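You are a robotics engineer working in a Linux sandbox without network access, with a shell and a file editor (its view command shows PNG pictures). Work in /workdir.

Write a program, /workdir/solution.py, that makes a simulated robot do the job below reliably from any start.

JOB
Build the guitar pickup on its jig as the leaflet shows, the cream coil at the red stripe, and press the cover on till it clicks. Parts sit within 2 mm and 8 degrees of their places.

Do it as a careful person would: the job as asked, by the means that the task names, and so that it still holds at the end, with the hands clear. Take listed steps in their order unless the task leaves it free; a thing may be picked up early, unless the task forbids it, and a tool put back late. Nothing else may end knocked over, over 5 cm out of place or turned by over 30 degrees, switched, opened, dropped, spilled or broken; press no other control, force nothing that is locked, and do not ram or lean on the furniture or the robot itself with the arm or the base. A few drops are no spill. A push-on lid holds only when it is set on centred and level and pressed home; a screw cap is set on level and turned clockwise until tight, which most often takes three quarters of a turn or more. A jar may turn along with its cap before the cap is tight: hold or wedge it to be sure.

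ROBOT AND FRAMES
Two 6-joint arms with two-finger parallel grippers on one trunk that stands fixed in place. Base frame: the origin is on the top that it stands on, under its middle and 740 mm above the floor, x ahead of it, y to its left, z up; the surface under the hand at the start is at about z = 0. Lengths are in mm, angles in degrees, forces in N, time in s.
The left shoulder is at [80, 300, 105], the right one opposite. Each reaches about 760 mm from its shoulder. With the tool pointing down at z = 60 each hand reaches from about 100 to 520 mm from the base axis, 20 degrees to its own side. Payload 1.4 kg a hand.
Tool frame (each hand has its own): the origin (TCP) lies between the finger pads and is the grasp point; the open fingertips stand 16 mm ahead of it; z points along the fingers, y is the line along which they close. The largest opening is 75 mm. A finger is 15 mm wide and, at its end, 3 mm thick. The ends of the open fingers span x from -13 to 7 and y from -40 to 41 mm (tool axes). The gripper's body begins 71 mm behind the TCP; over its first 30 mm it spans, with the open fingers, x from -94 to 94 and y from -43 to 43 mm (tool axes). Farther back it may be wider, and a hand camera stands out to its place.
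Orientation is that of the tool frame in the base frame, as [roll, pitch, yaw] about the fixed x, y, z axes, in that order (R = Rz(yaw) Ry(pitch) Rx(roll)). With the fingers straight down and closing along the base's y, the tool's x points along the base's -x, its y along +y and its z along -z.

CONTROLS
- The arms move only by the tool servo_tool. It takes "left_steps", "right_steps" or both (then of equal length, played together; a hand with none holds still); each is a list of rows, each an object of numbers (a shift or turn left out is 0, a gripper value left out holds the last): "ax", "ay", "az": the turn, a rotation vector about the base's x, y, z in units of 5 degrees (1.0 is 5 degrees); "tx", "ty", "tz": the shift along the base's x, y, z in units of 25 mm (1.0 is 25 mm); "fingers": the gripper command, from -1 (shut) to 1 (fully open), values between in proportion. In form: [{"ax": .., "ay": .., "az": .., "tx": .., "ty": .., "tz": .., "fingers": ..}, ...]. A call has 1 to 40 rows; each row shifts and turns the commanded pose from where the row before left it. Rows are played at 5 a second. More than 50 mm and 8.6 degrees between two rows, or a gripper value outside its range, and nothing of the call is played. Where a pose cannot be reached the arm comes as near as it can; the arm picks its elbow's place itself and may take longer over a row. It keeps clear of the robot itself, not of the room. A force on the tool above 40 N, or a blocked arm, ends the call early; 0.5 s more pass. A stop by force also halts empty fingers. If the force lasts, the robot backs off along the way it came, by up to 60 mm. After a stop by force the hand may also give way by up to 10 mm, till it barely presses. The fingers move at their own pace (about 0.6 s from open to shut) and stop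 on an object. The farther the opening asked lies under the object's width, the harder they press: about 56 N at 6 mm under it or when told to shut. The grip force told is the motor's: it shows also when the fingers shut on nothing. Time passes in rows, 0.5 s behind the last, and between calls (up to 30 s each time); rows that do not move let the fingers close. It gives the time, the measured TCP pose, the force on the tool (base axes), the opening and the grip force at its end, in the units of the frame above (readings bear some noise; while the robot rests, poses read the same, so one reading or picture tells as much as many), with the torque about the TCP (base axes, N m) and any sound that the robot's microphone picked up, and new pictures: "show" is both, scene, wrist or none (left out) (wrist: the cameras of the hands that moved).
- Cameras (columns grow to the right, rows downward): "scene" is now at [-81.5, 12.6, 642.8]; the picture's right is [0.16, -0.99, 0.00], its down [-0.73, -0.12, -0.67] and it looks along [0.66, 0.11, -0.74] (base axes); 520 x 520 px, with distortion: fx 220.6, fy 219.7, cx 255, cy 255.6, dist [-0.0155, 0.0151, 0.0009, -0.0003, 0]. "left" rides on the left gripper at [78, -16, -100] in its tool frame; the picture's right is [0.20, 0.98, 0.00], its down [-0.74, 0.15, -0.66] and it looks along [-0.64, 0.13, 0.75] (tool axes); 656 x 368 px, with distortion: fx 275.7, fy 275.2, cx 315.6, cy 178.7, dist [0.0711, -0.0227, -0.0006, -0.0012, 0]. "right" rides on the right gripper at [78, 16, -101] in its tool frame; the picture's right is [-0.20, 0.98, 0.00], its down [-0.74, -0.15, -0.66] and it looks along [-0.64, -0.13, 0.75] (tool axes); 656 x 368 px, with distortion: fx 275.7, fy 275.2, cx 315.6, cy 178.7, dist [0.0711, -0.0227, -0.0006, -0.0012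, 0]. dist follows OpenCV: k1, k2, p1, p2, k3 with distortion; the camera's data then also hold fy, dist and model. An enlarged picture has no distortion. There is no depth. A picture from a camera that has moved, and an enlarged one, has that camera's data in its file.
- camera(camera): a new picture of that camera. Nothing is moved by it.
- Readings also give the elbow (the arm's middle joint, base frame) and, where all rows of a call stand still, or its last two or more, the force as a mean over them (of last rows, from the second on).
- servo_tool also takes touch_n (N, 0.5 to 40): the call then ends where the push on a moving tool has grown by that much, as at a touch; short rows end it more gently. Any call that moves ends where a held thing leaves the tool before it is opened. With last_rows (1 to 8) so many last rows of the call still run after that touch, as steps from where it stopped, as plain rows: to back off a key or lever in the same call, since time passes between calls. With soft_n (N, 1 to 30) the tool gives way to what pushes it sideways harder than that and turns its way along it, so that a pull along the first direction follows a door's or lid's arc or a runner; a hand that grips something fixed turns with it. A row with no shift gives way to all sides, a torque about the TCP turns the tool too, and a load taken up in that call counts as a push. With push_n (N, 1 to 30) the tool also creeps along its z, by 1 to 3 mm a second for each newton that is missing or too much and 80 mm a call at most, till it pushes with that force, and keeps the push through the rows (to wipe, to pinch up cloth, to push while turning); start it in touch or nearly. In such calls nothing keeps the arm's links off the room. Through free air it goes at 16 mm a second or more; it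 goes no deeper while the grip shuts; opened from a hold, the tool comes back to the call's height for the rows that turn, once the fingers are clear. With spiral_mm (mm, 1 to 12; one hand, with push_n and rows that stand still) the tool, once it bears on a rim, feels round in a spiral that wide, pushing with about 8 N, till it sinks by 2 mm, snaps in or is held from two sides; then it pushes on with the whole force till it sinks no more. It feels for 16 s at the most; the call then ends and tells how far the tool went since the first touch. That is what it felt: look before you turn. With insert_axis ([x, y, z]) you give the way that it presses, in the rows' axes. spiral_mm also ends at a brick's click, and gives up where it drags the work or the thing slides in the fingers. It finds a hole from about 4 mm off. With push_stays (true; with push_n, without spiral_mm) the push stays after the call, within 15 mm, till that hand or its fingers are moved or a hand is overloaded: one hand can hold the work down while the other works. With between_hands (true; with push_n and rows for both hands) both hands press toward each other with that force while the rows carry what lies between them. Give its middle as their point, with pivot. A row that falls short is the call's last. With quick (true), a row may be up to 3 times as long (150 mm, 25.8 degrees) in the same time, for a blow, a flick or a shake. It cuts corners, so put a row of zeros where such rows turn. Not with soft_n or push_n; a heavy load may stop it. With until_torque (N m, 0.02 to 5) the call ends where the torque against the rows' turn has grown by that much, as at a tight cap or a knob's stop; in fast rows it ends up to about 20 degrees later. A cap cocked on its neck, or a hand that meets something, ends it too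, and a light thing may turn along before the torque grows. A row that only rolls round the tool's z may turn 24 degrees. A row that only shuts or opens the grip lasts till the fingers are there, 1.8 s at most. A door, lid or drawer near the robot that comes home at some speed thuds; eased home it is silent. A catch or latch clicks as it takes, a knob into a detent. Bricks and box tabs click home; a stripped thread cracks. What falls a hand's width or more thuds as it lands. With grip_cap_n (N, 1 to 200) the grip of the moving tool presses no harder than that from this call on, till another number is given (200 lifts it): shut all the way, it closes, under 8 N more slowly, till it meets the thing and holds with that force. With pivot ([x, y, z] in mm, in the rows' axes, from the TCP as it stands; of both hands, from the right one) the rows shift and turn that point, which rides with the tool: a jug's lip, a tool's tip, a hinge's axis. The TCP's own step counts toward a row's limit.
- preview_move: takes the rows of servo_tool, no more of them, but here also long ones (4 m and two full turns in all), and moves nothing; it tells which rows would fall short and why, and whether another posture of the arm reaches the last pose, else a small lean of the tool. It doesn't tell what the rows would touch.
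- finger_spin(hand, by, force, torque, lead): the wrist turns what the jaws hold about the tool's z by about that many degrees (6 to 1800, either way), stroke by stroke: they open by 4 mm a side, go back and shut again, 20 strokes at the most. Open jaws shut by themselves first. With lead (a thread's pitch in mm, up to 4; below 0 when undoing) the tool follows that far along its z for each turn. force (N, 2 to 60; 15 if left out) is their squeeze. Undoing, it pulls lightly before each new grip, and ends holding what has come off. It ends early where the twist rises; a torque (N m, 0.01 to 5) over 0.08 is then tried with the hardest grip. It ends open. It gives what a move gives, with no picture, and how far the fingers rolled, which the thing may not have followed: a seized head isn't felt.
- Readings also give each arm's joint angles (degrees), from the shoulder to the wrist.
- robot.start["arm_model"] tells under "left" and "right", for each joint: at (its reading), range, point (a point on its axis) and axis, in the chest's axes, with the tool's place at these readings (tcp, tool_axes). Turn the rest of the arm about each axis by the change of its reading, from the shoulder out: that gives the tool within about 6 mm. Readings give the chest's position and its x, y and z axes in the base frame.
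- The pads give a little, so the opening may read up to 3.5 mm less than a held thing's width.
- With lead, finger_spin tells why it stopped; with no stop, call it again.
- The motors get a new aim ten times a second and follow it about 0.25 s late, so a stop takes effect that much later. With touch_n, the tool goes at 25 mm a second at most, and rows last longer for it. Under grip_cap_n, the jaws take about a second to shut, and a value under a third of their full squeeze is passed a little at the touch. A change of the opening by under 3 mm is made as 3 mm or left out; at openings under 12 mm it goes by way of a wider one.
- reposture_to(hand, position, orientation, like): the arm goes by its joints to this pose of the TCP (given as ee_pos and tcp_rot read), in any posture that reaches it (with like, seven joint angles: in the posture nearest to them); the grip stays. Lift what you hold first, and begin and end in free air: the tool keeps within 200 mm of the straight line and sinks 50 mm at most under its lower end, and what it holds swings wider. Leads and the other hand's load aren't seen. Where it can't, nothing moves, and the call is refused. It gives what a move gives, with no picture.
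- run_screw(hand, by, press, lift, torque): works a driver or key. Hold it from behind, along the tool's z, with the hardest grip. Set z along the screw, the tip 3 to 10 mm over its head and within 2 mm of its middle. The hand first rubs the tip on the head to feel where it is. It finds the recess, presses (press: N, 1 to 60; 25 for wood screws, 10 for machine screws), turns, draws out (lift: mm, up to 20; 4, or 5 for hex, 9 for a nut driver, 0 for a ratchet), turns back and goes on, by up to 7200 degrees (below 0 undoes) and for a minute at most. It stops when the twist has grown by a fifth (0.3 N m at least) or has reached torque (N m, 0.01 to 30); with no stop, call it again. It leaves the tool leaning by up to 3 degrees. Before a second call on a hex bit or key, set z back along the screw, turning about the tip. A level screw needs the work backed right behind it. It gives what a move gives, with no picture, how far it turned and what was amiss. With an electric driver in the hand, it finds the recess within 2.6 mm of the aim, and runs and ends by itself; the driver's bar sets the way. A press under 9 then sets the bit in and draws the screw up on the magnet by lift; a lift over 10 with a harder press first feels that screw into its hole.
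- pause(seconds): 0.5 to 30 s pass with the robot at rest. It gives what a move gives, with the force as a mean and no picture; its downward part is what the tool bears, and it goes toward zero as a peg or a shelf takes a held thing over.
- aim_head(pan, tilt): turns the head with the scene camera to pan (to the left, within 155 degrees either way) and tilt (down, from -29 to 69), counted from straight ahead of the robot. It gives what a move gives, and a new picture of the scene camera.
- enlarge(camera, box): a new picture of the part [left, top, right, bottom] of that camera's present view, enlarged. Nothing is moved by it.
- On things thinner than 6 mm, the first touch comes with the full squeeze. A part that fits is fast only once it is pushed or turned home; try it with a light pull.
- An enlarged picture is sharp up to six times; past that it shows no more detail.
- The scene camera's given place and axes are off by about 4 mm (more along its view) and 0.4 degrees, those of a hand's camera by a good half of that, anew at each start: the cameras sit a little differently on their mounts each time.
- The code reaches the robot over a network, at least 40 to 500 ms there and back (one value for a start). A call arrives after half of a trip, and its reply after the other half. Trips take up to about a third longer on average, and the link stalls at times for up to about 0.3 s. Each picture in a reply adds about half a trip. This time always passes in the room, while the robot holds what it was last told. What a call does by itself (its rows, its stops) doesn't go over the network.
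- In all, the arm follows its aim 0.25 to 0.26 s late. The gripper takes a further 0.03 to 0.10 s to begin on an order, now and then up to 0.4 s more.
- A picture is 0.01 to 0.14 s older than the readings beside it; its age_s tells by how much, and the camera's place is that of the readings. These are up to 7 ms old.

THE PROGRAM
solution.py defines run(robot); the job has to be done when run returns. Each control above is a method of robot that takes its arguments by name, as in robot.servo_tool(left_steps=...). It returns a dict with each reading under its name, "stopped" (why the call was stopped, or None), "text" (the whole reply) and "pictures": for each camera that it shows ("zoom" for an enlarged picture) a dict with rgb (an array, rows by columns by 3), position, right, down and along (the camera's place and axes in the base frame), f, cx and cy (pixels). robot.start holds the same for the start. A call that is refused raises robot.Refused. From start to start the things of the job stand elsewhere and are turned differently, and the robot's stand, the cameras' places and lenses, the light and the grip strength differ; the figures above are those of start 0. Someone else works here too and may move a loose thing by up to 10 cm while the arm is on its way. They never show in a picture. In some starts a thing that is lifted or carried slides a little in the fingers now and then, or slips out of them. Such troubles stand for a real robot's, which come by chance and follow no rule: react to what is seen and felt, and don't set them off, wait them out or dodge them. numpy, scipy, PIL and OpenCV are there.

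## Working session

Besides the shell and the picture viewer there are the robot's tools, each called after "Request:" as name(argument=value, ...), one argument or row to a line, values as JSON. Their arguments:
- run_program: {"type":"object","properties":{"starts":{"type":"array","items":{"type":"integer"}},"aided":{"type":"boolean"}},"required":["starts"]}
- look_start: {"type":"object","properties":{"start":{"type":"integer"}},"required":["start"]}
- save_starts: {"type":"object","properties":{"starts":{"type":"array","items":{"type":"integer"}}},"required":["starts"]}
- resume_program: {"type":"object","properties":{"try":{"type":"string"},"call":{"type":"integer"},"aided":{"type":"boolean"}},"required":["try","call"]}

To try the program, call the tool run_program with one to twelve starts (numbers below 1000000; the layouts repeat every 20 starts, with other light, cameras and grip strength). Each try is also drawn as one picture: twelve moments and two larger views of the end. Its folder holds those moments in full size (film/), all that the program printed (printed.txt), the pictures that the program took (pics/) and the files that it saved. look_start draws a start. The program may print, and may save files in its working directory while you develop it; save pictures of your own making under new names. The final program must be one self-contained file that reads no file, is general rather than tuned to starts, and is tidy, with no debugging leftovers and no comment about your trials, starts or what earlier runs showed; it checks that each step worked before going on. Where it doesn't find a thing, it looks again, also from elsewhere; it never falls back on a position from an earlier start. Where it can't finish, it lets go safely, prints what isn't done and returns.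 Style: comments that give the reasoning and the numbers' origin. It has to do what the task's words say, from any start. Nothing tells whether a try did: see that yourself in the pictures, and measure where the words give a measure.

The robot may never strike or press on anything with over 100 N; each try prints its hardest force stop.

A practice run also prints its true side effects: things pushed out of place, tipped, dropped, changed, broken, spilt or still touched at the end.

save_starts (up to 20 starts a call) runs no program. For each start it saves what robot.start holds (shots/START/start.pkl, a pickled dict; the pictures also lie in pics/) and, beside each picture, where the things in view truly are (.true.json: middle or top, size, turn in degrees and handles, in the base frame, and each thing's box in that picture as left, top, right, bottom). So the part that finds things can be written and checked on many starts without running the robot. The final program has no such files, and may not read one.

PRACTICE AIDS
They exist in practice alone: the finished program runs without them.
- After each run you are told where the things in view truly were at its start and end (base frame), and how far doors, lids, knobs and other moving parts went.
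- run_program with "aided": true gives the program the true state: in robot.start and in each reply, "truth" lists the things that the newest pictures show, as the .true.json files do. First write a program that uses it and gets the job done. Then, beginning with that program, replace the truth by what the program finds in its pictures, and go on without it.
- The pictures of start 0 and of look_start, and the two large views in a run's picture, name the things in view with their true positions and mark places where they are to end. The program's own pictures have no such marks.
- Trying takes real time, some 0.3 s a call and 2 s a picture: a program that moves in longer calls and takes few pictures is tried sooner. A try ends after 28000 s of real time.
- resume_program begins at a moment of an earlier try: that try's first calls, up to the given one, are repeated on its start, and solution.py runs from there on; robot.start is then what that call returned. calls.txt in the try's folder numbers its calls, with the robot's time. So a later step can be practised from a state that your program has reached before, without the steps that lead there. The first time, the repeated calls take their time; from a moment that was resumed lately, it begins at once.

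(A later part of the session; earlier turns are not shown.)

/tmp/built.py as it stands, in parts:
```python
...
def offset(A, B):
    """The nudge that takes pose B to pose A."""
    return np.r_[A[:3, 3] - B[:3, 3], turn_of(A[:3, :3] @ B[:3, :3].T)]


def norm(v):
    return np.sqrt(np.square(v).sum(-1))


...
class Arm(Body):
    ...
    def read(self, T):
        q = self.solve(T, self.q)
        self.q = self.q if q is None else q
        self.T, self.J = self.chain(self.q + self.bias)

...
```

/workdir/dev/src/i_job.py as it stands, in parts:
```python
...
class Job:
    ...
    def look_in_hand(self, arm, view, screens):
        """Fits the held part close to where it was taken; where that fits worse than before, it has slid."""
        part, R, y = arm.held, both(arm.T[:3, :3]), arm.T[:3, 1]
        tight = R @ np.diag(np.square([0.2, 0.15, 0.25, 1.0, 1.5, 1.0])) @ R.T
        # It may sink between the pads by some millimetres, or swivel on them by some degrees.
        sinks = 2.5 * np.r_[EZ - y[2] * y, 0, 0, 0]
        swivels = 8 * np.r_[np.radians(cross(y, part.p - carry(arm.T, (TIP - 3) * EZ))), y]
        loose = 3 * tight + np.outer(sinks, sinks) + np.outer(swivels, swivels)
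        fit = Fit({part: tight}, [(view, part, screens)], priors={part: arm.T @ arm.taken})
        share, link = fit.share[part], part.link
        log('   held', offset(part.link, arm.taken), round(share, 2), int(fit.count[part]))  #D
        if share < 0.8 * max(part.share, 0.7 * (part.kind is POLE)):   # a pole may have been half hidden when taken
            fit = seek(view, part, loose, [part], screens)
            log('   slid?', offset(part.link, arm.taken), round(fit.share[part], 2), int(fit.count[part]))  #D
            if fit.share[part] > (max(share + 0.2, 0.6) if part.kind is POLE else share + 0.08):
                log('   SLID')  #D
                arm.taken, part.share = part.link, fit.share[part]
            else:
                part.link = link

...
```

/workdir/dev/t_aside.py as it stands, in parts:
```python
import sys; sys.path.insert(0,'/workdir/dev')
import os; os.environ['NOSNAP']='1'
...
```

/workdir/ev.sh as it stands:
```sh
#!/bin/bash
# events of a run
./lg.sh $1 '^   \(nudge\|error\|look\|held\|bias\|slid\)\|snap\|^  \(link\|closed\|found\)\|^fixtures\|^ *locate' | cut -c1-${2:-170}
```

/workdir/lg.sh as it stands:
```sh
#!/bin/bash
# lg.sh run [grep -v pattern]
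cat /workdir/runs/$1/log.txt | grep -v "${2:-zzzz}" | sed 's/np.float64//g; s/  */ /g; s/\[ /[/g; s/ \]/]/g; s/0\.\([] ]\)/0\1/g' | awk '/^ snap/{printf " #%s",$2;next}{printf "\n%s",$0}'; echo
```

View /tmp/a.png

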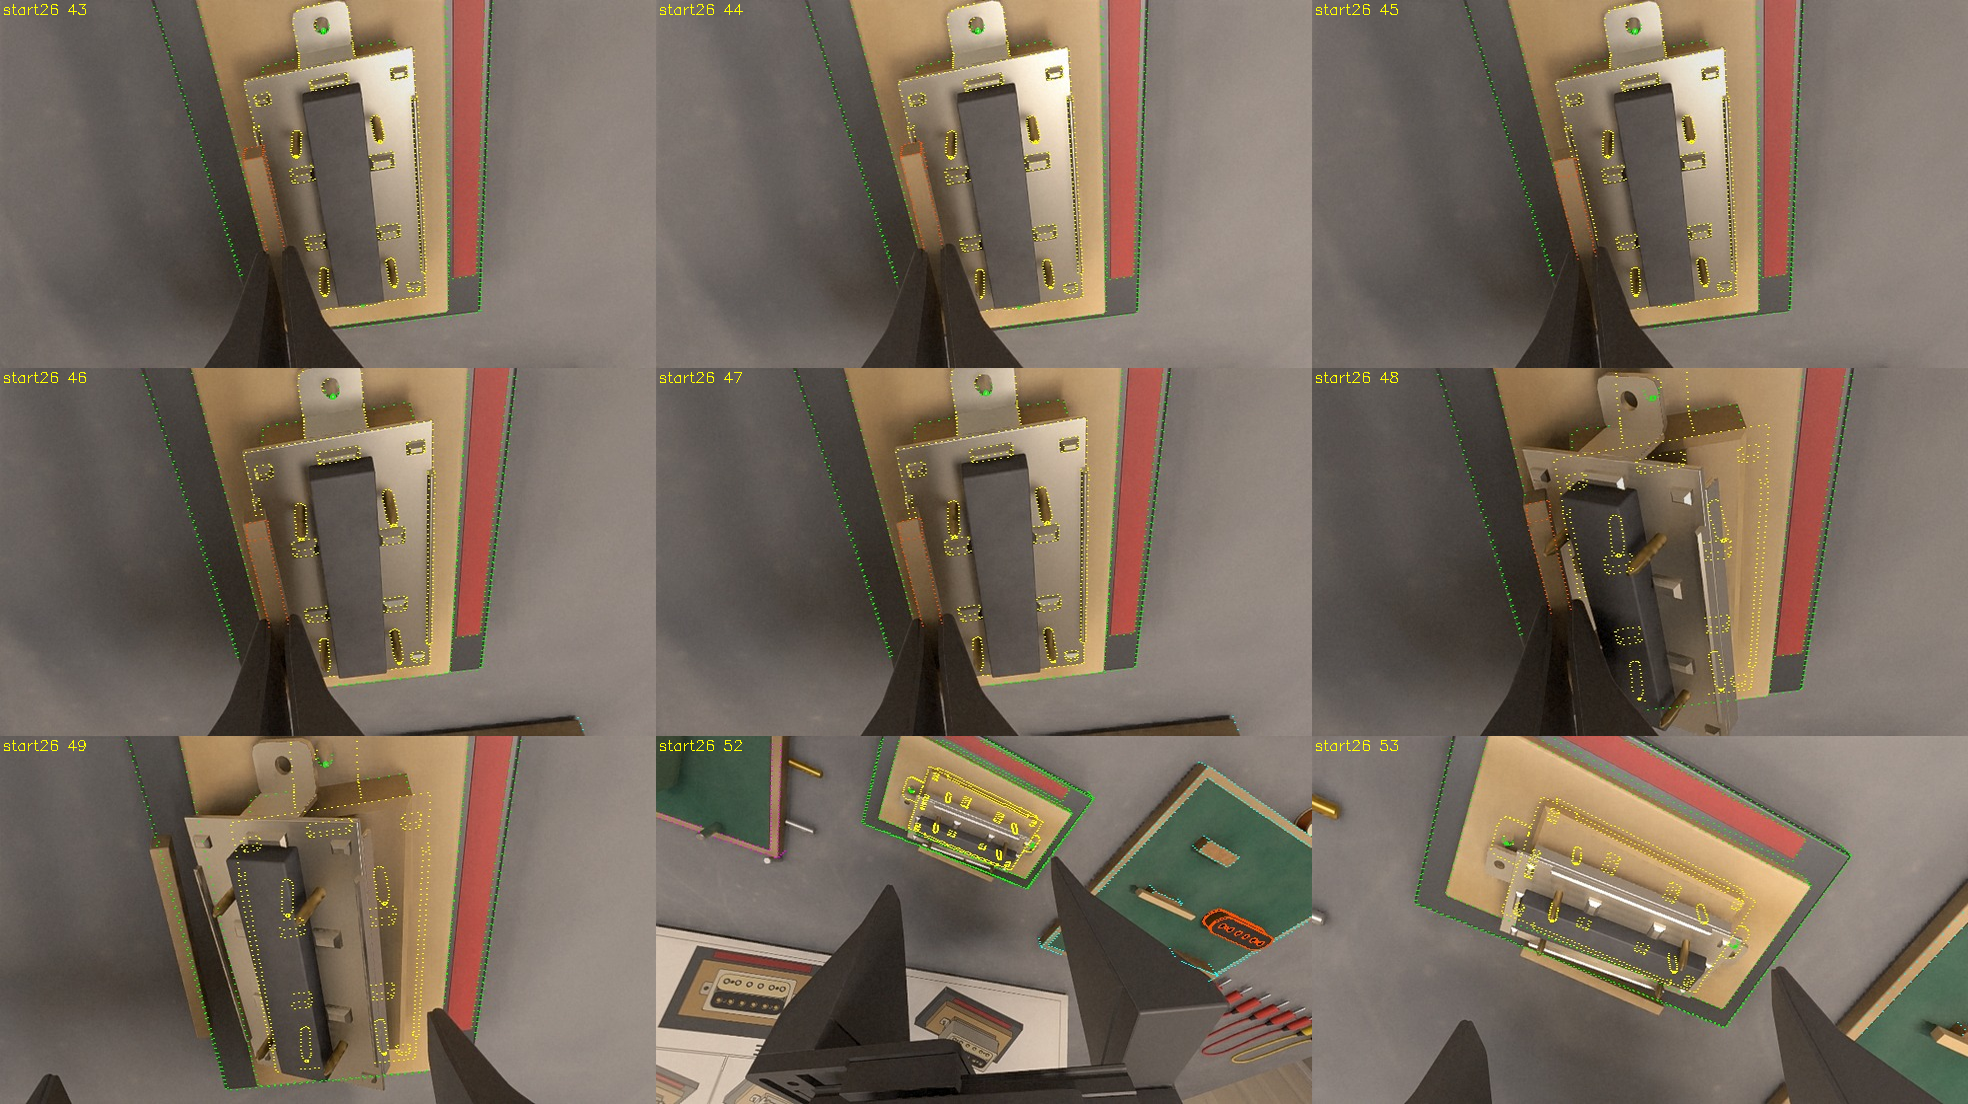

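```bash
cd /workdir; cat > /tmp/st2.py <<'E'
import re,glob,numpy as np
n=0
for f in sorted(glob.glob('runs/03[1-6]_start*/log.txt')):
    L=open(f).read().split('\n');hs=[]
    for i,l in enumerate(L):
        s=l.strip()
        if l.startswith('=='): seat=' '.join(l.split()[1:3])
        if s.startswith('link'): lk=float(l.split()[-1]);hs=[]
        if s.startswith('held'): hs.append('%s/%s'%tuple(l.split()[-2:]))
        if s.startswith('slid?'):
            n+=1
            v=np.array([float(x) for x in re.findall(r'-?\d+\.?\d*',l)])
            yes='SLID' in L[i+1]
            after=['%s/%s'%tuple(x.split()[-2:]) for x in L[i+1:i+40] if x.strip().startswith('held')][:2]
            res=[x.strip()[:40] for x in L[i+1:i+120] if re.match(r'\s*(NOT IN|PLACED|TROUBLE|ASIDE)',x)][:1]
            snap=[x.split()[-1] for x in L[i:i+8] if 'snap' in x][:1]
            if yes or v[6]>float(hs[-1].split('/')[0])+.07: print(f[5:-8],snap,seat,'YES' if yes else 'no ',lk,hs[-3:],'->',v[6],int(v[7]),v[:6].round(1).tolist(),after,res)
print(n)
E
python3 /tmp/st2.py | sed "s/'//g; s/ \+/ /g"
```

```text
031_start10 [130] 8 silver no 0.93 [0.82/28, 0.78/28, 0.72/14] -> 0.88 15 [0.1, -0.1, -0.6, 0.0, -1.0, -0.0] [] [PLACED [-0.03 0.05 -0.02 -0.2 -0.08 -0]
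031_start16 [191] 7 silver no 0.84 [0.71/25, 0.61/24, 0.65/25] -> 0.76 25 [-0.4, 0.2, 0.9, -0.5, 1.0, -0.0] [0.95/9] [PLACED [ 0. 0. 0.11 -0.04 0.04 -0]
031_start19 [191] 11 silver no 0.86 [0.74/29, 0.75/29, 0.64/14] -> 0.81 11 [-0.3, 0.1, 0.7, 0.2, 1.3, -0.0] [] [PLACED [-0.01 0.03 -0.03 -0.08 -0.03 -0]
031_start19 [258] 15 gold no 0.76 [0.7/32, 0.78/32, 0.57/33] -> 0.76 32 [-0.5, 0.1, 0.4, 0.4, -0.9, 0.0] [0.72/32, 0.75/32] [NOT IN]
031_start19 [284] 15 gold no 0.88 [0.77/21, 0.78/21, 0.68/9] -> 0.84 9 [0.2, -0.0, -0.4, -0.3, -0.7, 0.0] [] [PLACED [-0.03 0.06 -0. -0.23 -0.08 -0]
031_start2 [131] 7 silver no 0.92 [0.66/33] -> 0.76 31 [-0.4, -0.1, 0.6, -0.1, 0.5, 0.0] [0.77/33, 0.8/32] [PLACED [ 0.01 0.04 -0.28 -0.17 0.02 -0]
031_start2 [148] 8 silver no 0.64 [0.45/26] -> 0.59 28 [0.5, -0.2, -1.2, 0.4, -1.0, -0.0] [0.49/28, 0.7/27] [PLACED [ 0.02 0.07 -0.17 -0.26 0.06 -0]
031_start2 [149] 8 silver YES 0.64 [0.45/26, 0.49/28] -> 0.69 28 [0.8, -0.2, -1.6, 0.6, -1.0, -0.0] [0.7/27, 0.68/28] [PLACED [ 0.02 0.07 -0.17 -0.26 0.06 -0]
031_start2 [164] 9 silver no 0.56 [0.63/25, 0.38/25] -> 0.53 22 [-0.7, 0.2, 1.2, -0.1, 1.2, -0.0] [0.39/25, 0.43/25] [PLACED [ 0.01 0. -0.04 -0.01 0.02 -0]
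031_start2 [165] 9 silver YES 0.56 [0.63/25, 0.38/25, 0.39/25] -> 0.64 25 [-0.5, 0.4, 3.3, -2.0, 10.8, 0.4] [0.43/25, 0.76/20] [PLACED [ 0.01 0. -0.04 -0.01 0.02 -0]
031_start2 [166] 9 silver YES 0.56 [0.38/25, 0.39/25, 0.43/25] -> 0.75 20 [-1.0, -0.0, -1.9, 0.5, -6.4, -0.0] [0.76/20, 0.78/20] [PLACED [ 0.01 0. -0.04 -0.01 0.02 -0]
031_start2 [191] 9 silver no 0.8 [0.65/21, 0.51/19] -> 0.7 21 [-0.7, 0.2, 1.1, 0.1, 0.2, -0.0] [0.53/19, 0.73/20] [PLACED [-0. 0.01 0.07 -0.05 -0.01 0]
031_start2 [192] 9 silver no 0.8 [0.65/21, 0.51/19, 0.53/19] -> 0.71 19 [-0.5, 0.2, 1.0, 0.0, 1.1, -0.0] [0.73/20, 0.61/20] [PLACED [-0. 0.01 0.07 -0.05 -0.01 0]
031_start2 [194] 9 silver no 0.8 [0.53/19, 0.73/20, 0.61/20] -> 0.75 21 [-0.7, 0.2, 1.2, 0.2, 0.7, 0.0] [0.52/19, 0.62/20] [PLACED [-0. 0.01 0.07 -0.05 -0.01 0]
031_start2 [195] 9 silver no 0.8 [0.73/20, 0.61/20, 0.52/19] -> 0.65 20 [-0.6, 0.1, 0.9, 0.0, 0.4, 0.0] [0.62/20, 0.63/7] [PLACED [-0. 0.01 0.07 -0.05 -0.01 0]
031_start2 [196] 9 silver no 0.8 [0.61/20, 0.52/19, 0.62/20] -> 0.7 20 [-0.3, 0.1, 0.6, 0.1, 0.6, 0.0] [0.63/7] [PLACED [-0. 0.01 0.07 -0.05 -0.01 0]
031_start2 [197] 9 silver YES 0.8 [0.52/19, 0.62/20, 0.63/7] -> 0.92 6 [-0.2, 0.1, 0.9, 0.5, 2.7, -0.0] [] [PLACED [-0. 0.01 0.07 -0.05 -0.01 0]
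032_start10 [77] 4 cream YES 0.89 [0.53/231] -> 0.79 233 [0.6, -0.0, 2.2, 1.0, -0.1, 0.3] [0.88/233, 0.89/232] [PLACED [ 0.04 0.14 0.06 -0.04 -0.26 0]
032_start10 [299] 12 gold no 0.88 [0.72/32, 0.67/29] -> 0.75 30 [0.0, -0.1, 0.0, 0.7, 0.2, -0.0] [0.76/29, 0.73/29] [PLACED [ 0.03 -0.02 0.21 0.07 0.11 -0]
032_start10 [303] 12 gold no 0.88 [0.73/29, 0.79/29, 0.55/31] -> 0.72 32 [0.6, -0.2, -0.7, 0.3, 0.3, -0.0] [0.72/30, 0.65/14] [PLACED [ 0.03 -0.02 0.21 0.07 0.11 -0]
032_start10 [305] 12 gold no 0.88 [0.55/31, 0.72/30, 0.65/14] -> 0.73 15 [0.1, 0.0, 0.2, -0.2, 1.5, 0.0] [] [PLACED [ 0.03 -0.02 0.21 0.07 0.11 -0]
032_start16 [24] 1 magnet YES 0.87 [0.69/100] -> 0.83 102 [-0.0, -0.5, -1.0, -1.3, -2.1, 0.0] [0.58/102, 0.71/103] [NOT IN]
032_start16 [25] 1 magnet YES 0.87 [0.69/100, 0.58/102] -> 0.69 103 [1.0, -0.0, -0.5, -0.6, 3.4, -0.6] [0.71/103, 0.71/103] [NOT IN]
032_start16 [114] 6 silver no 0.85 [0.59/26] -> 0.66 25 [0.1, 0.0, 0.7, -0.3, -0.1, -0.0] [0.7/26, 0.76/27] [PLACED [ 0.03 -0.02 0.17 0.02 0.15 -0]
032_start16 [140] 8 silver YES 0.85 [0.8/25, 0.67/25] -> 0.88 26 [-0.3, 0.2, 0.6, -0.6, 0.6, -0.0] [0.92/26, 0.86/25] [PLACED [ 0.06 -0.1 -0.16 0.35 0.22 -0]
032_start16 [157] 9 silver no 0.79 [0.81/24, 0.79/24, 0.62/24] -> 0.72 23 [0.2, -0.1, -0.2, 0.3, 0.5, 0.0] [0.78/10] [PLACED [-0.03 0.03 -0.14 -0.08 -0.12 0]
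032_start16 [184] 10 silver YES 0.36 [0.68/14, 0.28/14] -> 0.88 14 [-0.4, 0.1, 0.1, 0.2, 3.2, 0.4] [0.82/14, 0.8/14] [PLACED [-0.03 -0.07 -0.27 0.25 -0.08 0]
032_start16 [249] 13 gold no 0.76 [0.74/30, 0.79/30, 0.6/31] -> 0.7 30 [0.2, -0.1, -0.3, 0.6, -0.0, 0.0] [0.74/32, 0.76/30] [PLACED [-0.02 0.01 -0.12 -0.05 -0.03 -0]
032_start16 [265] 14 gold YES 0.28 [0.24/32, 0.18/31] -> 0.62 29 [-0.9, -0.0, -0.9, 0.5, -6.9, 0.0] [0.38/28, 0.52/28] [PLACED [-0.05 0.06 -0.05 -0.21 -0.15 -0]
032_start16 [266] 14 gold no 0.28 [0.24/32, 0.18/31, 0.38/28] -> 0.57 25 [0.0, -0.1, -0.6, 0.2, 3.8, 0.0] [0.52/28, 0.49/27] [PLACED [-0.05 0.06 -0.05 -0.21 -0.15 -0]
032_start16 [269] 14 gold no 0.28 [0.52/28, 0.49/27, 0.29/14] -> 0.48 15 [0.5, 0.0, 1.4, 0.0, -1.2, -0.0] [] [PLACED [-0.05 0.06 -0.05 -0.21 -0.15 -0]
032_start16 [292] 16 gold no 0.85 [0.69/30, 0.82/29, 0.67/30] -> 0.77 29 [0.3, -0.0, -0.2, -0.4, 0.4, 0.0] [0.77/16] [PLACED [ 0.05 -0.08 0.02 0.25 0.19 0]
032_start17 [24] 1 magnet YES 0.89 [0.7/100] -> 0.87 102 [-0.2, -0.4, 0.5, -1.3, 0.1, -0.2] [0.64/101, 0.63/92] [PLACED [-0.04 0.27 0.01 -0.38 -0.02 -0]
032_start17 [26] 1 magnet YES 0.89 [0.7/100, 0.64/101, 0.63/92] -> 0.85 86 [-0.1, 0.3, 0.1, 1.4, -0.2, 0.2] [] [PLACED [-0.04 0.27 0.01 -0.38 -0.02 -0]
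032_start17 [101] 6 silver no 0.95 [0.61/28] -> 0.71 30 [0.8, -0.1, -0.7, 0.7, -2.2, 0.0] [0.76/27, 0.77/28] [PLACED [-0.03 -0.03 -0.7 0.09 -0.11 -0]
032_start19 [250] 15 gold no 0.9 [0.84/27, 0.8/27, 0.66/14] -> 0.79 12 [0.6, -0.1, -0.6, -0.5, 0.7, 0.0] [] [PLACED [ 0. -0.05 -0.19 0.16 0.01 0]
032_start19 [280] 17 gold YES 0.71 [0.79/23, 0.57/24] -> 0.86 23 [-0.3, 0.2, 0.5, -0.2, -0.5, 0.3] [0.79/24, 0.82/24] [PLACED [-0.01 0.02 -0.04 -0.03 -0.06 0]
032_start2 [148] 8 silver no 0.93 [0.69/30] -> 0.8 31 [-0.5, -0.2, 1.0, 0.1, -0.9, 0.0] [0.7/30, 0.76/28] [PLACED [-0.02 -0.01 -0.09 0.02 -0.05 0]
032_start2 [164] 9 silver no 0.83 [0.6/24] -> 0.71 22 [0.1, -0.0, -0.7, -0.0, 3.2, -0.0] [0.74/25, 0.6/25] [PLACED [-0.02 -0.01 -0.19 0.02 -0.15 -0]
032_start2 [178] 10 silver YES 0.45 [0.5/24, 0.25/23] -> 0.54 28 [1.5, -0.0, 1.0, 0.4, 11.8, -0.1] [0.22/28, 0.66/20] [PLACED [ 0.01 0.02 0.11 -0.06 0.04 -0]
032_start2 [179] 10 silver YES 0.45 [0.5/24, 0.25/23, 0.22/28] -> 0.65 22 [-3.0, 0.4, 1.8, -1.4, -9.6, 0.0] [0.66/20, 0.54/21] [PLACED [ 0.01 0.02 0.11 -0.06 0.04 -0]
032_start2 [253] 15 gold no 0.68 [0.53/25] -> 0.62 25 [-0.1, 0.0, 0.7, 0.4, 1.0, -0.0] [0.69/24, 0.78/11] [PLACED [ 0.03 0.01 -0.12 -0.02 0.09 -0]
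032_start3 [133] 8 silver no 0.79 [0.85/26, 0.58/26] -> 0.66 27 [-0.1, 0.4, 2.9, -1.5, 11.6, 0.3] [0.53/26, 0.74/12] [PLACED [ 0.03 -0.03 0.13 0.07 0.12 -0]
032_start3 [134] 8 silver no 0.79 [0.85/26, 0.58/26, 0.53/26] -> 0.61 24 [-0.5, 0.1, 0.8, 0.5, 0.8, -0.0] [0.74/12] [PLACED [ 0.03 -0.03 0.13 0.07 0.12 -0]
032_start3 [189] 12 gold no 0.86 [0.62/25] -> 0.73 23 [0.5, -0.2, -0.7, 1.0, -0.6, 0.1] [0.78/25, 0.64/24] [PLACED [ 0.03 0.01 0.05 -0.03 0.11 -0]
032_start3 [191] 12 gold YES 0.86 [0.62/25, 0.78/25, 0.64/24] -> 0.9 24 [0.5, -0.2, -0.7, 1.0, 0.1, 0.1] [0.88/24, 0.77/24] [PLACED [ 0.03 0.01 0.05 -0.03 0.11 -0]
032_start3 [257] 16 gold no 0.82 [0.68/20, 0.69/21, 0.63/10] -> 0.75 9 [0.5, -0.1, -0.7, -0.4, -0.4, 0.0] [] [PLACED [-0.02 0.04 -0.01 -0.14 -0.06 -0]
033_start17 [145] 9 silver no 0.9 [0.84/26, 0.83/26, 0.68/26] -> 0.76 24 [-0.0, 0.1, 0.2, -0.0, 0.2, -0.0] [0.85/10] [PLACED [-0.03 0.04 -0.1 -0.13 -0.1 0]
033_start17 [202] 12 gold no 0.98 [0.87/23, 0.8/23, 0.78/8] -> 0.87 8 [0.2, -0.1, -0.0, 0.1, 0.9, -0.0] [] [PLACED [-0.02 0.05 0.06 -0.19 -0.05 -0]
033_start17 [282] 17 gold no 0.45 [0.06/7] -> 0.35 9 [0.2, -0.0, 1.2, 0.0, -0.9, -0.0] [0.19/7, 0.18/7] [TROUBLE the fingers have not closed on t]
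033_start17 [283] 17 gold no 0.45 [0.06/7, 0.19/7] -> 0.42 8 [-0.0, 0.0, 2.1, -0.0, -1.9, 0.1] [0.18/7] [TROUBLE the fingers have not closed on t]
033_start17 [284] 17 gold no 0.45 [0.06/7, 0.19/7, 0.18/7] -> 0.33 8 [-0.0, 0.0, 2.0, -0.0, -0.7, 0.0] [] [TROUBLE the fingers have not closed on t]
033_start2 [143] 7 silver YES 0.82 [0.78/32, 0.53/29] -> 0.77 28 [0.1, 0.2, -0.2, -0.9, 0.2, -0.0] [0.78/27, 0.7/13] [PLACED [ 0.04 0.07 -0.09 -0.25 0.12 -0]
033_start2 [155] 8 silver no 0.63 [0.68/19, 0.46/19] -> 0.66 24 [0.9, 0.3, 1.7, -1.4, 12.0, 0.3] [0.55/19, 0.51/19] [PLACED [-0.01 -0.03 0.01 0.13 -0.01 0]
033_start2 [159] 8 silver YES 0.63 [0.51/19, 0.51/19, 0.49/19] -> 0.77 24 [1.0, -0.1, 1.2, 0.6, 11.5, -0.1] [0.4/24, 0.65/22] [PLACED [-0.01 -0.03 0.01 0.13 -0.01 0]
033_start2 [160] 8 silver YES 0.63 [0.51/19, 0.49/19, 0.4/24] -> 0.65 22 [-1.5, 0.3, -0.6, -0.9, -10.9, -0.0] [0.65/22, 0.75/22] [PLACED [-0.01 -0.03 0.01 0.13 -0.01 0]
033_start3 [141] 9 silver no 0.71 [0.5/19, 0.49/19, 0.48/18] -> 0.67 25 [1.4, 0.2, 1.9, -0.5, 17.4, 0.1] [0.46/19, 0.45/19] [NOT IN]
033_start3 [142] 9 silver no 0.71 [0.49/19, 0.48/18, 0.46/19] -> 0.61 25 [1.3, 0.3, 1.9, -1.2, 16.6, 0.3] [0.45/19, 0.54/19] [NOT IN]
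033_start3 [145] 9 silver no 0.71 [0.45/19, 0.54/19, 0.53/20] -> 0.7 21 [-0.1, 0.3, 0.0, -1.2, 0.5, -0.0] [0.39/19, 0.31/24] [NOT IN]
033_start3 [146] 9 silver YES 0.71 [0.54/19, 0.53/20, 0.39/19] -> 0.65 23 [1.5, 0.1, 1.0, -0.2, 13.8, 0.0] [0.31/24, 0.82/21] [PLACED [ 0.01 -0.02 0.07 0.04 0.07 -0]
033_start3 [147] 9 silver YES 0.71 [0.53/20, 0.39/19, 0.31/24] -> 0.71 20 [-1.9, 0.2, -0.5, -1.0, -12.4, 0.0] [0.82/21, 0.7/21] [PLACED [ 0.01 -0.02 0.07 0.04 0.07 -0]
033_start3 [243] 15 gold no 0.79 [0.63/26, 0.71/26, 0.63/26] -> 0.75 26 [0.0, -0.2, -0.1, 0.4, 0.0, -0.1] [0.72/10] [PLACED [ 0.03 -0.07 -0.22 0.22 0.1 0]
033_start3 [271] 17 gold YES 0.68 [0.54/23, 0.48/23] -> 0.72 24 [0.1, -0.3, -0.2, 0.7, 2.2, -1.1] [0.89/24, 0.89/24] [PLACED [ 0.04 -0.05 -0.07 0.11 0.01 0]
033_start6 [107] 7 silver no 0.66 [0.47/14] -> 0.6 14 [-1.1, -0.0, 0.4, -0.1, -2.8, -0.2] [0.67/14, 0.72/14] [PLACED [ 0.04 0.03 -0.24 -0.1 0.14 0]
033_start6 [172] 11 silver no 0.68 [0.66/24, 0.41/24] -> 0.5 26 [0.1, 0.2, 0.4, -0.2, 2.0, 0.0] [0.48/24, 0.48/24] [PLACED [-0.01 0.01 -0.1 -0.05 -0.03 -0]
033_start6 [173] 11 silver no 0.68 [0.66/24, 0.41/24, 0.48/24] -> 0.65 30 [1.6, 0.4, 1.5, -1.4, 15.6, 0.4] [0.48/24, 0.66/9] [PLACED [-0.01 0.01 -0.1 -0.05 -0.03 -0]
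033_start6 [174] 11 silver no 0.68 [0.41/24, 0.48/24, 0.48/24] -> 0.65 26 [0.1, 0.2, 0.3, 0.1, 1.2, -0.0] [0.66/9] [PLACED [-0.01 0.01 -0.1 -0.05 -0.03 -0]
033_start6 [264] 17 gold YES 0.44 [0.49/22, 0.33/22] -> 0.86 26 [1.4, -0.1, 0.9, 0.2, -0.4, -0.3] [0.86/26, 0.86/26] [PLACED [ 0.01 -0.04 -0.01 0.1 -0.03 0]
034_start2 [225] 12 gold no 0.87 [0.81/29, 0.83/27, 0.69/30] -> 0.77 30 [0.0, -0.1, -0.0, 1.0, 0.0, 0.0] [0.75/28, 0.59/30] [PLACED [ 0.01 -0.02 -0.25 0.07 0.03 0]
034_start2 [227] 12 gold no 0.87 [0.69/30, 0.75/28, 0.59/30] -> 0.7 30 [0.0, -0.1, -0.0, 1.0, -0.0, -0.0] [0.71/28, 0.71/28] [PLACED [ 0.01 -0.02 -0.25 0.07 0.03 0]
034_start2 [230] 12 gold no 0.87 [0.71/28, 0.71/28, 0.69/28] -> 0.79 28 [0.1, -0.2, -0.1, 0.5, 0.2, -0.0] [0.73/15] [PLACED [ 0.01 -0.02 -0.25 0.07 0.03 0]
034_start5 [90] 6 silver no 0.94 [0.84/22, 0.89/22, 0.57/11] -> 0.77 12 [-0.2, -0.1, -0.4, -0.2, -2.2, -0.0] [] [PLACED [-0.01 -0. -0.19 0. -0.04 0]
034_start5 [142] 10 silver no 0.88 [0.88/20, 0.65/18] -> 0.84 19 [1.0, -0.1, 0.8, 0.7, 8.3, 0.1] [0.85/9] [PLACED [-0.02 -0.1 -0.07 0.33 -0.08 0]
034_start5 [170] 11 silver YES 0.57 [0.74/28, 0.3/28] -> 0.81 28 [-0.2, 0.2, -0.9, 0.1, 0.3, -0.0] [0.85/28, 0.94/13] [PLACED [ 0.05 -0.07 0.14 0.24 0.17 0]
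034_start5 [262] 16 gold no 0.88 [0.69/21, 0.75/21, 0.45/2] -> 0.56 2 [-0.1, -0.0, -0.0, 0.1, -0.6, -0.2] [0.05/20, 0.63/24] [NOT IN]
034_start5 [263] 16 gold YES 0.88 [0.75/21, 0.45/2, 0.05/20] -> 0.67 24 [2.4, 0.1, 1.3, -0.2, 3.4, 0.3] [0.63/24, 0.57/24] [PLACED [-0.03 -0.02 12.53 -0.01 0.02 -0]
034_start5 [266] 16 gold YES 0.88 [0.63/24, 0.57/24, 0.23/2] -> 0.74 5 [1.8, 0.0, 0.9, -0.1, 2.3, 0.1] [] [PLACED [-0.03 -0.02 12.53 -0.01 0.02 -0]
034_start5 [296] 16 gold no 0.85 [0.42/32] -> 0.55 34 [2.1, -0.0, 5.0, -0.1, 4.4, 0.1] [0.4/32, 0.45/32] []
034_start6 [125] 7 silver YES 0.47 [0.48/34, 0.39/34, 0.34/34] -> 0.6 30 [-0.1, 0.1, -1.4, -0.1, 0.1, 0.0] [0.63/17] [PLACED [-0.01 -0.01 -0.14 0.02 -0.04 0]
034_start6 [151] 9 silver no 0.81 [0.82/29, 0.61/29] -> 0.8 30 [-0.1, 0.2, 0.2, -0.6, 0.2, 0.0] [0.55/29, 0.65/16] [PLACED [-0.03 0.06 -0.08 -0.2 -0.08 -0]
034_start6 [152] 9 silver no 0.81 [0.82/29, 0.61/29, 0.55/29] -> 0.75 30 [-0.1, 0.2, 0.2, -0.6, 0.2, 0.0] [0.65/16] [PLACED [-0.03 0.06 -0.08 -0.2 -0.08 -0]
034_start6 [153] 9 silver YES 0.81 [0.61/29, 0.55/29, 0.65/16] -> 0.9 16 [-0.2, 0.2, 0.2, -0.0, -0.9, -0.0] [] [PLACED [-0.03 0.06 -0.08 -0.2 -0.08 -0]
034_start7 [153] 10 silver no 0.9 [0.69/27] -> 0.78 27 [-0.0, -0.1, 0.6, 0.5, -2.0, 0.0] [0.6/27, 0.6/27] [PLACED [-0.04 0.02 -0.21 -0.03 -0.16 0]
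034_start7 [181] 12 gold no 0.85 [0.51/19] -> 0.66 18 [-0.1, 0.0, 0.7, -0.0, -1.8, -0.0] [0.8/19, 0.78/19] [PLACED [-0.01 0.02 -0.01 -0.1 -0.04 -0]
034_start7 [196] 13 gold no 0.74 [0.58/26] -> 0.67 27 [-0.0, 0.1, 0.5, -0.0, -1.3, -0.0] [0.76/25, 0.67/25] [PLACED [-0.04 0.02 -0.13 -0.06 -0.12 -0]
034_start7 [199] 13 gold no 0.74 [0.76/25, 0.67/25, 0.55/14] -> 0.65 14 [-0.2, -0.1, -0.4, -0.2, -2.5, -0.0] [] [PLACED [-0.04 0.02 -0.13 -0.06 -0.12 -0]
034_start7 [262] 17 gold no 0.86 [0.93/18, 0.74/18, 0.68/18] -> 0.8 19 [0.0, -0.2, -0.0, 0.4, 0.1, -0.0] [0.76/8] [PLACED [ 0.04 -0.05 0.08 0.16 0.12 0]
034_start9 [18] 1 magnet YES 0.85 [0.67/99] -> 0.8 102 [0.0, -0.4, 0.2, -0.8, 0.6, -0.3] [0.83/101, 0.83/100] [PLACED [ 0.23 0.3 -0.09 0.29 0.11 -0]
034_start9 [83] 6 silver no 0.81 [0.69/25, 0.58/24] -> 0.76 23 [0.0, -0.2, 0.0, 1.1, 0.4, -0.0] [0.56/24, 0.74/8] [PLACED [-0.03 -0.06 0.16 0.23 -0.09 0]
034_start9 [84] 6 silver no 0.81 [0.69/25, 0.58/24, 0.56/24] -> 0.75 23 [-0.0, -0.2, 0.1, 0.7, 0.2, -0.0] [0.74/8] [PLACED [-0.03 -0.06 0.16 0.23 -0.09 0]
035_start11 [273] 15 gold no 0.91 [0.66/24, 0.31/24] -> 0.5 24 [-0.1, -0.0, -0.7, -0.2, -0.8, 0.2] [0.19/24] [PLACED [-0.01 -0.04 -0.13 0.14 -0.05 0]
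035_start11 [274] 15 gold no 0.91 [0.66/24, 0.31/24, 0.19/24] -> 0.48 24 [-0.1, -0.0, -1.0, -0.1, -1.1, 0.2] [] [PLACED [-0.01 -0.04 -0.13 0.14 -0.05 0]
035_start11 [323] 16 gold no 0.5 [0.57/24, 0.48/27, 0.38/27] -> 0.49 24 [-0.6, -0.1, 0.3, 0.1, 1.8, 0.1] [0.41/27, 0.56/24] [PLACED [-0.01 -0.01 0.04 0.03 -0.06 0]
035_start12 [155] 11 silver no 0.71 [0.74/25, 0.63/25, 0.55/25] -> 0.7 24 [-0.1, 0.2, 0.0, -0.3, -0.9, 0.0] [0.81/10] [PLACED [ 0.02 0.02 0.26 -0.12 0.08 0]
035_start13 [106] 7 silver no 0.86 [0.81/30, 0.78/30, 0.56/30] -> 0.64 30 [0.1, -0.1, -0.0, 0.6, 0.3, -0.0] [0.6/30, 0.82/13] [PLACED [-0.05 -0.08 -0.02 0.28 -0.17 -0]
035_start13 [107] 7 silver no 0.86 [0.78/30, 0.56/30, 0.6/30] -> 0.71 30 [0.1, -0.2, -0.0, 0.6, 0.3, -0.0] [0.82/13] [PLACED [-0.05 -0.08 -0.02 0.28 -0.17 -0]
035_start14 [126] 9 silver no 0.89 [0.68/32] -> 0.78 32 [-0.1, 0.2, 0.7, -0.4, -1.7, -0.0] [0.68/30, 0.66/30] [NOT IN]
035_start14 [127] 9 silver no 0.89 [0.68/32, 0.68/30] -> 0.85 31 [-0.1, 0.3, 0.2, 0.2, 0.4, -0.0] [0.66/30, 0.73/30] [NOT IN]
035_start14 [128] 9 silver no 0.89 [0.68/32, 0.68/30, 0.66/30] -> 0.79 32 [-0.1, 0.3, 0.2, 0.1, 0.3, -0.0] [0.73/30, 0.58/21] [NOT IN]
035_start14 [130] 9 silver YES 0.89 [0.66/30, 0.73/30, 0.58/21] -> 0.93 24 [-0.1, 0.3, 0.2, 0.4, 0.4, -0.0] [0.77/30, 0.77/30] [NOT IN]
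035_start14 [405] 16 gold YES 0.55 [0.49/24, 0.59/24, 0.42/24] -> 0.8 24 [-0.4, 0.2, 0.1, -0.3, -1.4, -0.0] [0.76/24, 0.8/8] [PLACED [ 0.04 -0.05 0.09 0.15 0.15 0]
035_start14 [418] 17 gold no 0.76 [0.74/29, 0.56/28] -> 0.72 27 [0.2, -0.2, -0.0, 0.3, 1.1, 0.0] [0.6/28, 0.65/28] [PLACED [-0. 0.02 0.2 -0.09 0.01 -0]
035_start14 [419] 17 gold no 0.76 [0.74/29, 0.56/28, 0.6/28] -> 0.76 27 [0.2, -0.2, -0.0, 0.4, 0.9, 0.0] [0.65/28, 0.58/28] [PLACED [-0. 0.02 0.2 -0.09 0.01 -0]
035_start14 [421] 17 gold no 0.76 [0.6/28, 0.65/28, 0.58/28] -> 0.74 26 [0.2, -0.2, -0.0, 0.3, 1.2, 0.0] [0.56/28, 0.63/28] [PLACED [-0. 0.02 0.2 -0.09 0.01 -0]
035_start14 [422] 17 gold no 0.76 [0.65/28, 0.58/28, 0.56/28] -> 0.75 27 [0.2, -0.2, -0.0, 0.4, 0.9, 0.0] [0.63/28, 0.64/14] [PLACED [-0. 0.02 0.2 -0.09 0.01 -0]
035_start15 [162] 10 silver YES 0.29 [0.57/31, 0.25/28, 0.12/28] -> 0.79 15 [-2.0, -0.1, 1.1, 0.3, 2.0, 0.3] [0.81/16, 0.74/13] [PLACED [ 0.05 0.07 0.1 -0.22 0.18 0]
035_start15 [176] 11 silver YES 0.91 [0.82/28, 0.72/28, 0.68/13] -> 0.9 13 [0.3, -0.1, 0.2, 0.1, 2.3, -0.0] [] [PLACED [-0.05 0.1 0.23 -0.37 -0.16 -0]
035_start15 [253] 17 gold no 0.87 [0.86/26, 0.88/27, 0.64/27] -> 0.74 30 [1.3, 0.0, 0.8, -0.3, 11.0, 0.0] [0.89/27, 0.85/27] [PLACED [-0.05 0.08 0.09 -0.27 -0.12 -0]
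035_start18 [23] 1 magnet YES 0.87 [0.69/101] -> 0.82 104 [-0.0, -0.4, 0.3, -1.2, 0.5, 0.0] [0.7/103, 0.66/103] [PLACED [ 0.21 0.76 0.96 0.47 4.09 -0]
035_start18 [85] 4 cream YES 0.84 [0.75/226, 0.75/226, 0.67/240] -> 0.75 237 [0.6, -0.2, 1.1, 0.1, -0.6, -0.4] [0.76/242] [PLACED [ 0.98 -0.24 0.17 0.08 0.06 0]
035_start18 [182] 11 silver no 0.89 [0.67/29] -> 0.83 30 [-0.1, -0.1, 0.7, 0.9, -2.0, 0.0] [0.72/30, 0.68/30] [PLACED [ 0.04 -0.07 -0.15 0.24 0.14 -0]
035_start18 [263] 16 gold no 0.7 [0.5/33] -> 0.63 33 [0.2, -0.2, 0.2, 0.8, 0.7, -0.1] [0.31/30, 0.25/31] [PLACED [ 0.06 -0.09 0.06 0.27 0.23 0]
035_start18 [264] 16 gold no 0.7 [0.5/33, 0.31/30] -> 0.54 36 [1.9, 0.0, 0.4, -1.6, 13.3, 0.6] [0.25/31, 0.83/31] [PLACED [ 0.06 -0.09 0.06 0.27 0.23 0]
035_start18 [265] 16 gold YES 0.7 [0.5/33, 0.31/30, 0.25/31] -> 0.62 32 [0.3, -0.4, -0.3, 0.3, 0.1, -0.0] [0.83/31, 0.8/16] [PLACED [ 0.06 -0.09 0.06 0.27 0.23 0]
035_start18 [292] 17 gold YES 0.31 [0.26/34, 0.17/35] -> 0.7 20 [-1.8, -0.0, 1.8, 0.0, 9.4, 0.0] [0.47/20, 0.7/16] [PLACED [-0.05 0.01 0.24 -0.03 -0.17 0]
035_start18 [293] 17 gold YES 0.31 [0.26/34, 0.17/35, 0.47/20] -> 0.69 18 [-0.5, -0.1, -0.6, 0.1, -4.5, 0.1] [0.7/16, 0.64/15] [PLACED [-0.05 0.01 0.24 -0.03 -0.17 0]
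036_start23 [142] 9 silver no 0.9 [0.74/24, 0.7/24, 0.69/11] -> 0.77 12 [-0.0, -0.1, -0.1, -0.0, -0.6, 0.0] [0.82/29] [PLACED [ 0.03 -0.05 -0.03 0.16 0.1 -0]
036_start23 [154] 10 silver no 0.88 [0.72/30, 0.68/30, 0.65/16] -> 0.8 16 [0.3, -0.1, 0.0, 0.3, 1.9, -0.0] [] [PLACED [-0.02 0.02 -0.12 -0.06 -0.08 0]
036_start23 [209] 14 gold no 0.91 [0.71/24, 0.66/24, 0.66/13] -> 0.76 12 [0.1, -0.1, 0.1, -0.2, 1.0, 0.0] [] [PLACED [-0.03 0.05 0.07 -0.17 -0.07 -0]
036_start23 [220] 15 gold no 0.83 [0.77/23, 0.62/24] -> 0.7 25 [0.1, -0.2, -0.0, -0.1, 0.3, 0.0] [0.76/24, 0.7/24] [PLACED [ 0.03 -0.06 -0.2 0.2 0.1 0]
036_start23 [261] 17 gold YES 0.84 [0.81/23, 0.85/23, 0.01/1] -> 1.0 1 [-0.7, -0.0, -0.5, 0.0, -0.3, -0.0] [] [PLACED [-0. 0.01 -0.02 -0.03 -0.08 -0]
036_start25 [138] 10 silver no 0.71 [0.4/15] -> 0.49 15 [0.5, -0.0, 0.8, 0.1, 4.9, 0.0] [0.37/16, 0.74/14] [NOT IN]
036_start25 [139] 10 silver YES 0.71 [0.4/15, 0.37/16] -> 0.75 13 [-0.8, 0.2, -0.4, 0.5, -5.8, 0.2] [0.74/14, 0.79/15] [NOT IN]
036_start25 [142] 10 silver YES 0.71 [0.74/14, 0.79/15, 0.46/14] -> 0.78 14 [0.4, 0.0, 0.5, 0.4, 3.8, 0.2] [0.75/20, 0.62/20] [NOT IN]
036_start25 [144] 10 silver no 0.71 [0.46/14, 0.75/20, 0.62/20] -> 0.81 18 [-0.4, 0.0, -0.6, -0.2, -5.2, -0.1] [0.56/20, 0.57/20] [PLACED [-0.03 0.03 0.19 -0.11 -0.1 -0]
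036_start25 [145] 10 silver no 0.71 [0.75/20, 0.62/20, 0.56/20] -> 0.75 19 [-0.4, 0.0, -0.5, -0.1, -4.1, -0.1] [0.57/20, 0.74/16] [PLACED [-0.03 0.03 0.19 -0.11 -0.1 -0]
036_start26 [45] 2 spacer YES 0.66 [0.7/75, 0.79/64, 0.51/75] -> 0.64 64 [0.3, 0.0, -2.2, 0.6, 9.2, 1.5] [0.69/64, 0.72/64] [PLACED [ 0.33 0.48 0.88 -0.38 18.21 3]
036_start31 [100] 7 silver no 0.85 [0.8/29, 0.78/26, 0.67/13] -> 0.78 13 [-0.4, -0.0, -0.4, -0.0, -3.2, -0.0] [] [PLACED [-0.02 -0.01 -0.28 0.05 -0.09 -0]
036_start31 [130] 9 silver no 0.16 [0.25/24] -> 0.6 27 [1.2, -0.0, 0.6, 0.1, 0.4, -0.1] [0.37/24, 0.66/27] [NOT IN]
036_start31 [131] 9 silver YES 0.16 [0.25/24, 0.37/24] -> 0.74 27 [1.0, 0.1, 0.8, -0.2, -0.7, 0.2] [0.66/27, 0.66/28] [NOT IN]
036_start31 [144] 9 silver no 0.16 [0.61/30, 0.61/30, 0.55/26] -> 0.67 21 [0.2, -0.0, -0.0, 0.1, 1.4, -0.1] [0.73/30, 0.78/30] [NOT IN]
036_start31 [164] 10 silver no 0.9 [0.68/23] -> 0.76 23 [0.2, -0.0, 0.1, 0.3, 1.7, 0.0] [0.64/23, 0.79/23] [PLACED [ 0. -0.02 -0.12 0.09 0.02 0]
036_start31 [185] 11 silver no 0.88 [0.66/28] -> 0.76 30 [0.1, -0.1, 0.2, 1.0, 0.4, -0.1] [0.54/28, 0.52/28] [PLACED [ 0.06 -0.09 0. 0.3 0.2 0]
036_start31 [186] 11 silver no 0.88 [0.66/28, 0.54/28] -> 0.62 29 [0.1, -0.2, -0.1, 1.3, 0.7, -0.2] [0.52/28, 0.95/12] [PLACED [ 0.06 -0.09 0. 0.3 0.2 0]
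036_start31 [187] 11 silver no 0.88 [0.66/28, 0.54/28, 0.52/28] -> 0.68 29 [0.1, -0.1, -0.0, 1.0, 0.6, -0.2] [0.95/12] [PLACED [ 0.06 -0.09 0. 0.3 0.2 0]
036_start31 [255] 15 gold no 0.54 [0.34/11, 0.36/11, 0.23/11] -> 0.36 11 [0.3, -0.0, -1.0, 0.0, 0.6, -0.0] [] []
036_start31 [268] 15 gold no 0.32 [0.61/29, 0.37/27] -> 0.52 19 [-1.2, -0.1, 0.4, -0.1, 0.1, -0.1] [0.41/27, 0.36/27] [PLACED [ 0.03 -0. -0.09 0.02 0.12 -0]
036_start31 [269] 15 gold no 0.32 [0.61/29, 0.37/27, 0.41/27] -> 0.58 20 [-0.5, -0.0, 0.0, 0.1, 2.1, 0.1] [0.36/27, 0.39/27] [PLACED [ 0.03 -0. -0.09 0.02 0.12 -0]
036_start31 [270] 15 gold no 0.32 [0.37/27, 0.41/27, 0.36/27] -> 0.55 21 [-0.9, -0.0, 0.4, 0.1, 1.3, 0.1] [0.39/27, 0.37/27] [PLACED [ 0.03 -0. -0.09 0.02 0.12 -0]
036_start31 [271] 15 gold no 0.32 [0.41/27, 0.36/27, 0.39/27] -> 0.58 20 [-0.4, -0.0, 0.0, 0.2, 2.1, 0.2] [0.37/27, 0.43/27] [PLACED [ 0.03 -0. -0.09 0.02 0.12 -0]
036_start31 [272] 15 gold no 0.32 [0.36/27, 0.39/27, 0.37/27] -> 0.57 19 [-0.7, -0.0, 0.2, 0.0, 1.8, 0.0] [0.43/27, 0.43/27] [PLACED [ 0.03 -0. -0.09 0.02 0.12 -0]
036_start31 [274] 15 gold no 0.32 [0.37/27, 0.43/27, 0.43/27] -> 0.57 19 [-0.4, -0.0, 0.0, 0.0, 2.2, 0.0] [0.4/27, 0.32/27] [PLACED [ 0.03 -0. -0.09 0.02 0.12 -0]
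036_start31 [275] 15 gold no 0.32 [0.43/27, 0.43/27, 0.4/27] -> 0.55 20 [-0.2, -0.0, -0.0, 0.1, 2.9, 0.1] [0.32/27, 0.36/27] [PLACED [ 0.03 -0. -0.09 0.02 0.12 -0]
036_start31 [276] 15 gold no 0.32 [0.43/27, 0.4/27, 0.32/27] -> 0.56 20 [-1.2, -0.0, 0.6, 0.1, 0.5, 0.1] [0.36/27, 0.4/25] [PLACED [ 0.03 -0. -0.09 0.02 0.12 -0]
036_start31 [277] 15 gold no 0.32 [0.4/27, 0.32/27, 0.36/27] -> 0.44 19 [-0.6, -0.0, 0.2, -0.1, 2.2, -0.1] [0.4/25] [PLACED [ 0.03 -0. -0.09 0.02 0.12 -0]
036_start31 [278] 15 gold no 0.32 [0.32/27, 0.36/27, 0.4/25] -> 0.52 17 [-0.2, 0.0, 0.0, -0.0, 3.6, -0.0] [] [PLACED [ 0.03 -0. -0.09 0.02 0.12 -0]
036_start37 [7] 0 baseplate YES 0.75 [0.47/250] -> 0.72 250 [0.7, -0.2, 2.4, 0.9, -1.4, 0.2] [0.7/250, 0.73/250] [PLACED [ 0.11 0.33 -0.04 -0.02 0.06 0]
036_start37 [151] 7 silver no 0.91 [0.72/30, 0.7/29] -> 0.79 34 [1.8, 0.2, 1.5, -1.3, 17.3, 0.4] [0.95/12] [PLACED [-0.06 0.03 -0.22 -0.1 -0.22 -0]
036_start37 [162] 8 silver no 0.66 [0.51/25] -> 0.65 26 [-0.1, 0.2, 0.8, -0.7, -1.4, 0.0] [0.61/26, 0.65/25] [PLACED [-0.04 0.01 -0.27 -0.02 -0.16 0]
036_start37 [318] 17 gold no 0.36 [0.54/33] -> 0.67 26 [-0.5, -0.0, 0.4, -0.1, 4.6, -0.1] [0.34/36, 0.7/21] [PLACED [ 0.02 -0.01 -0.11 0.01 0.04 -0]
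036_start37 [319] 17 gold YES 0.36 [0.54/33, 0.34/36] -> 0.62 19 [-1.3, -0.0, 0.9, -0.2, 2.7, -0.2] [0.7/21, 0.63/21] [PLACED [ 0.02 -0.01 -0.11 0.01 0.04 -0]
036_start39 [159] 8 silver no 0.89 [0.7/28, 0.73/28, 0.69/29] -> 0.82 28 [0.1, -0.2, -0.0, 0.7, 0.3, -0.0] [0.75/28, 0.71/13] [PLACED [-0.02 0.06 0.08 -0.21 -0.07 -0]
036_start39 [161] 8 silver no 0.89 [0.69/29, 0.75/28, 0.71/13] -> 0.91 12 [0.4, -0.1, 0.0, 0.0, 2.4, 0.0] [] [PLACED [-0.02 0.06 0.08 -0.21 -0.07 -0]
036_start39 [202] 11 silver YES 0.72 [0.67/30, 0.65/30, 0.49/15] -> 0.88 16 [0.2, -0.2, -0.2, -0.6, 0.6, 0.0] [] [PLACED [-0.02 0.1 0.14 -0.32 -0.03 -0]
036_start39 [243] 14 gold no 0.81 [0.74/25, 0.82/25, 0.62/11] -> 0.7 11 [0.0, -0.1, -0.1, -0.3, -0.0, 0.0] [] [PLACED [-0.02 0.08 -0. -0.27 -0.06 -0]
036_start39 [269] 16 gold no 0.67 [0.56/38] -> 0.67 34 [-0.4, -0.1, 0.6, -0.0, 2.8, -0.1] [0.68/38, 0.65/39] [PLACED [ 0.02 0.01 -0.12 -0.05 0.08 -0]
036_start39 [289] 17 gold YES 0.66 [0.9/17, 0.91/17, 0.53/6] -> 0.76 7 [-0.3, 0.0, -0.1, -0.3, -2.9, -0.0] [] [PLACED [-0.01 0.01 -0.07 -0.04 -0.01 -0]
454
```

```bash
cd /workdir; cat > /tmp/st3.py <<'E'
import re,glob,numpy as np
A={};
for f in sorted(glob.glob('runs/03[3-6]_start*/log.txt')):
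    for l in open(f):
        if l.startswith('=='): k=int(l.split()[1])
        if l.strip().startswith('look 200'):
            j=re.search(r'jig ([\d.]+)/(\d+)',l);b=re.search(r'baseplate ([\d.]+)/(\d+)',l)
            if j and b and k>0 and float(j[1])>.55 and int(j[2])>100 and int(b[2])>(100 if k<6 else 50):
                A.setdefault(('bad' if 'start26' in f and k>=2 else 'ok',min(k,6)),[]).append(float(b[1]))
for k in sorted(A): print(k,len(A[k]),np.percentile(A[k],[0,1,5,50,95]).round(2))
E
python3 /tmp/st3.py; cat > /tmp/e4.py <<'E'
import sys; sys.path.insert(0,'/workdir/dev'); from ed import *
sub('i_job','''            if fit.share[part] > (max(share + 0.2, 0.6) if part.kind is POLE else share + 0.08):
''','''            # A true slide mends the fit by 0.25 or more. A swivel along the line of sight can by chance, too.
            if fit.share[part] > max(0.6, share + 0.18 + 0.012 * norm(offset(part.link, arm.taken)[3:])):
''')
E
python3 /tmp/e4.py; for s in 25 31 26 39 23 37; do echo "== $s: $(./ev.sh 036_start$s 100 | grep -c 'NOT IN') NOT IN; $(./ev.sh 036_start$s 100 | grep -c 'AGAIN') AGAIN;  $(grep -c '^MAP' runs/036_start$s/log.txt) MAP; $(ls runs/036_start$s/pics/*.png | wc -l) pics"; done
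```

```text
('bad', 2) 56 [0.15 0.15 0.15 0.19 0.82]
('ok', 1) 109 [0.64 0.67 0.69 0.74 0.78]
('ok', 2) 130 [0.74 0.75 0.76 0.81 0.84]
('ok', 3) 136 [0.66 0.68 0.69 0.75 0.8 ]
('ok', 4) 88 [0.65 0.66 0.67 0.72 0.79]
('ok', 5) 43 [0.67 0.67 0.68 0.74 0.8 ]
('ok', 6) 1447 [0.36 0.54 0.66 0.74 0.83]
== 25: 1 NOT IN; 0 AGAIN;  2 MAP; 293 pics
== 31: 2 NOT IN; 0 AGAIN;  3 MAP; 350 pics
== 26: 9 NOT IN; 6 AGAIN;  8 MAP; 410 pics
== 39: 0 NOT IN; 0 AGAIN;  3 MAP; 335 pics
== 23: 0 NOT IN; 0 AGAIN;  2 MAP; 273 pics
== 37: 4 NOT IN; 0 AGAIN;  4 MAP; 350 pics
```

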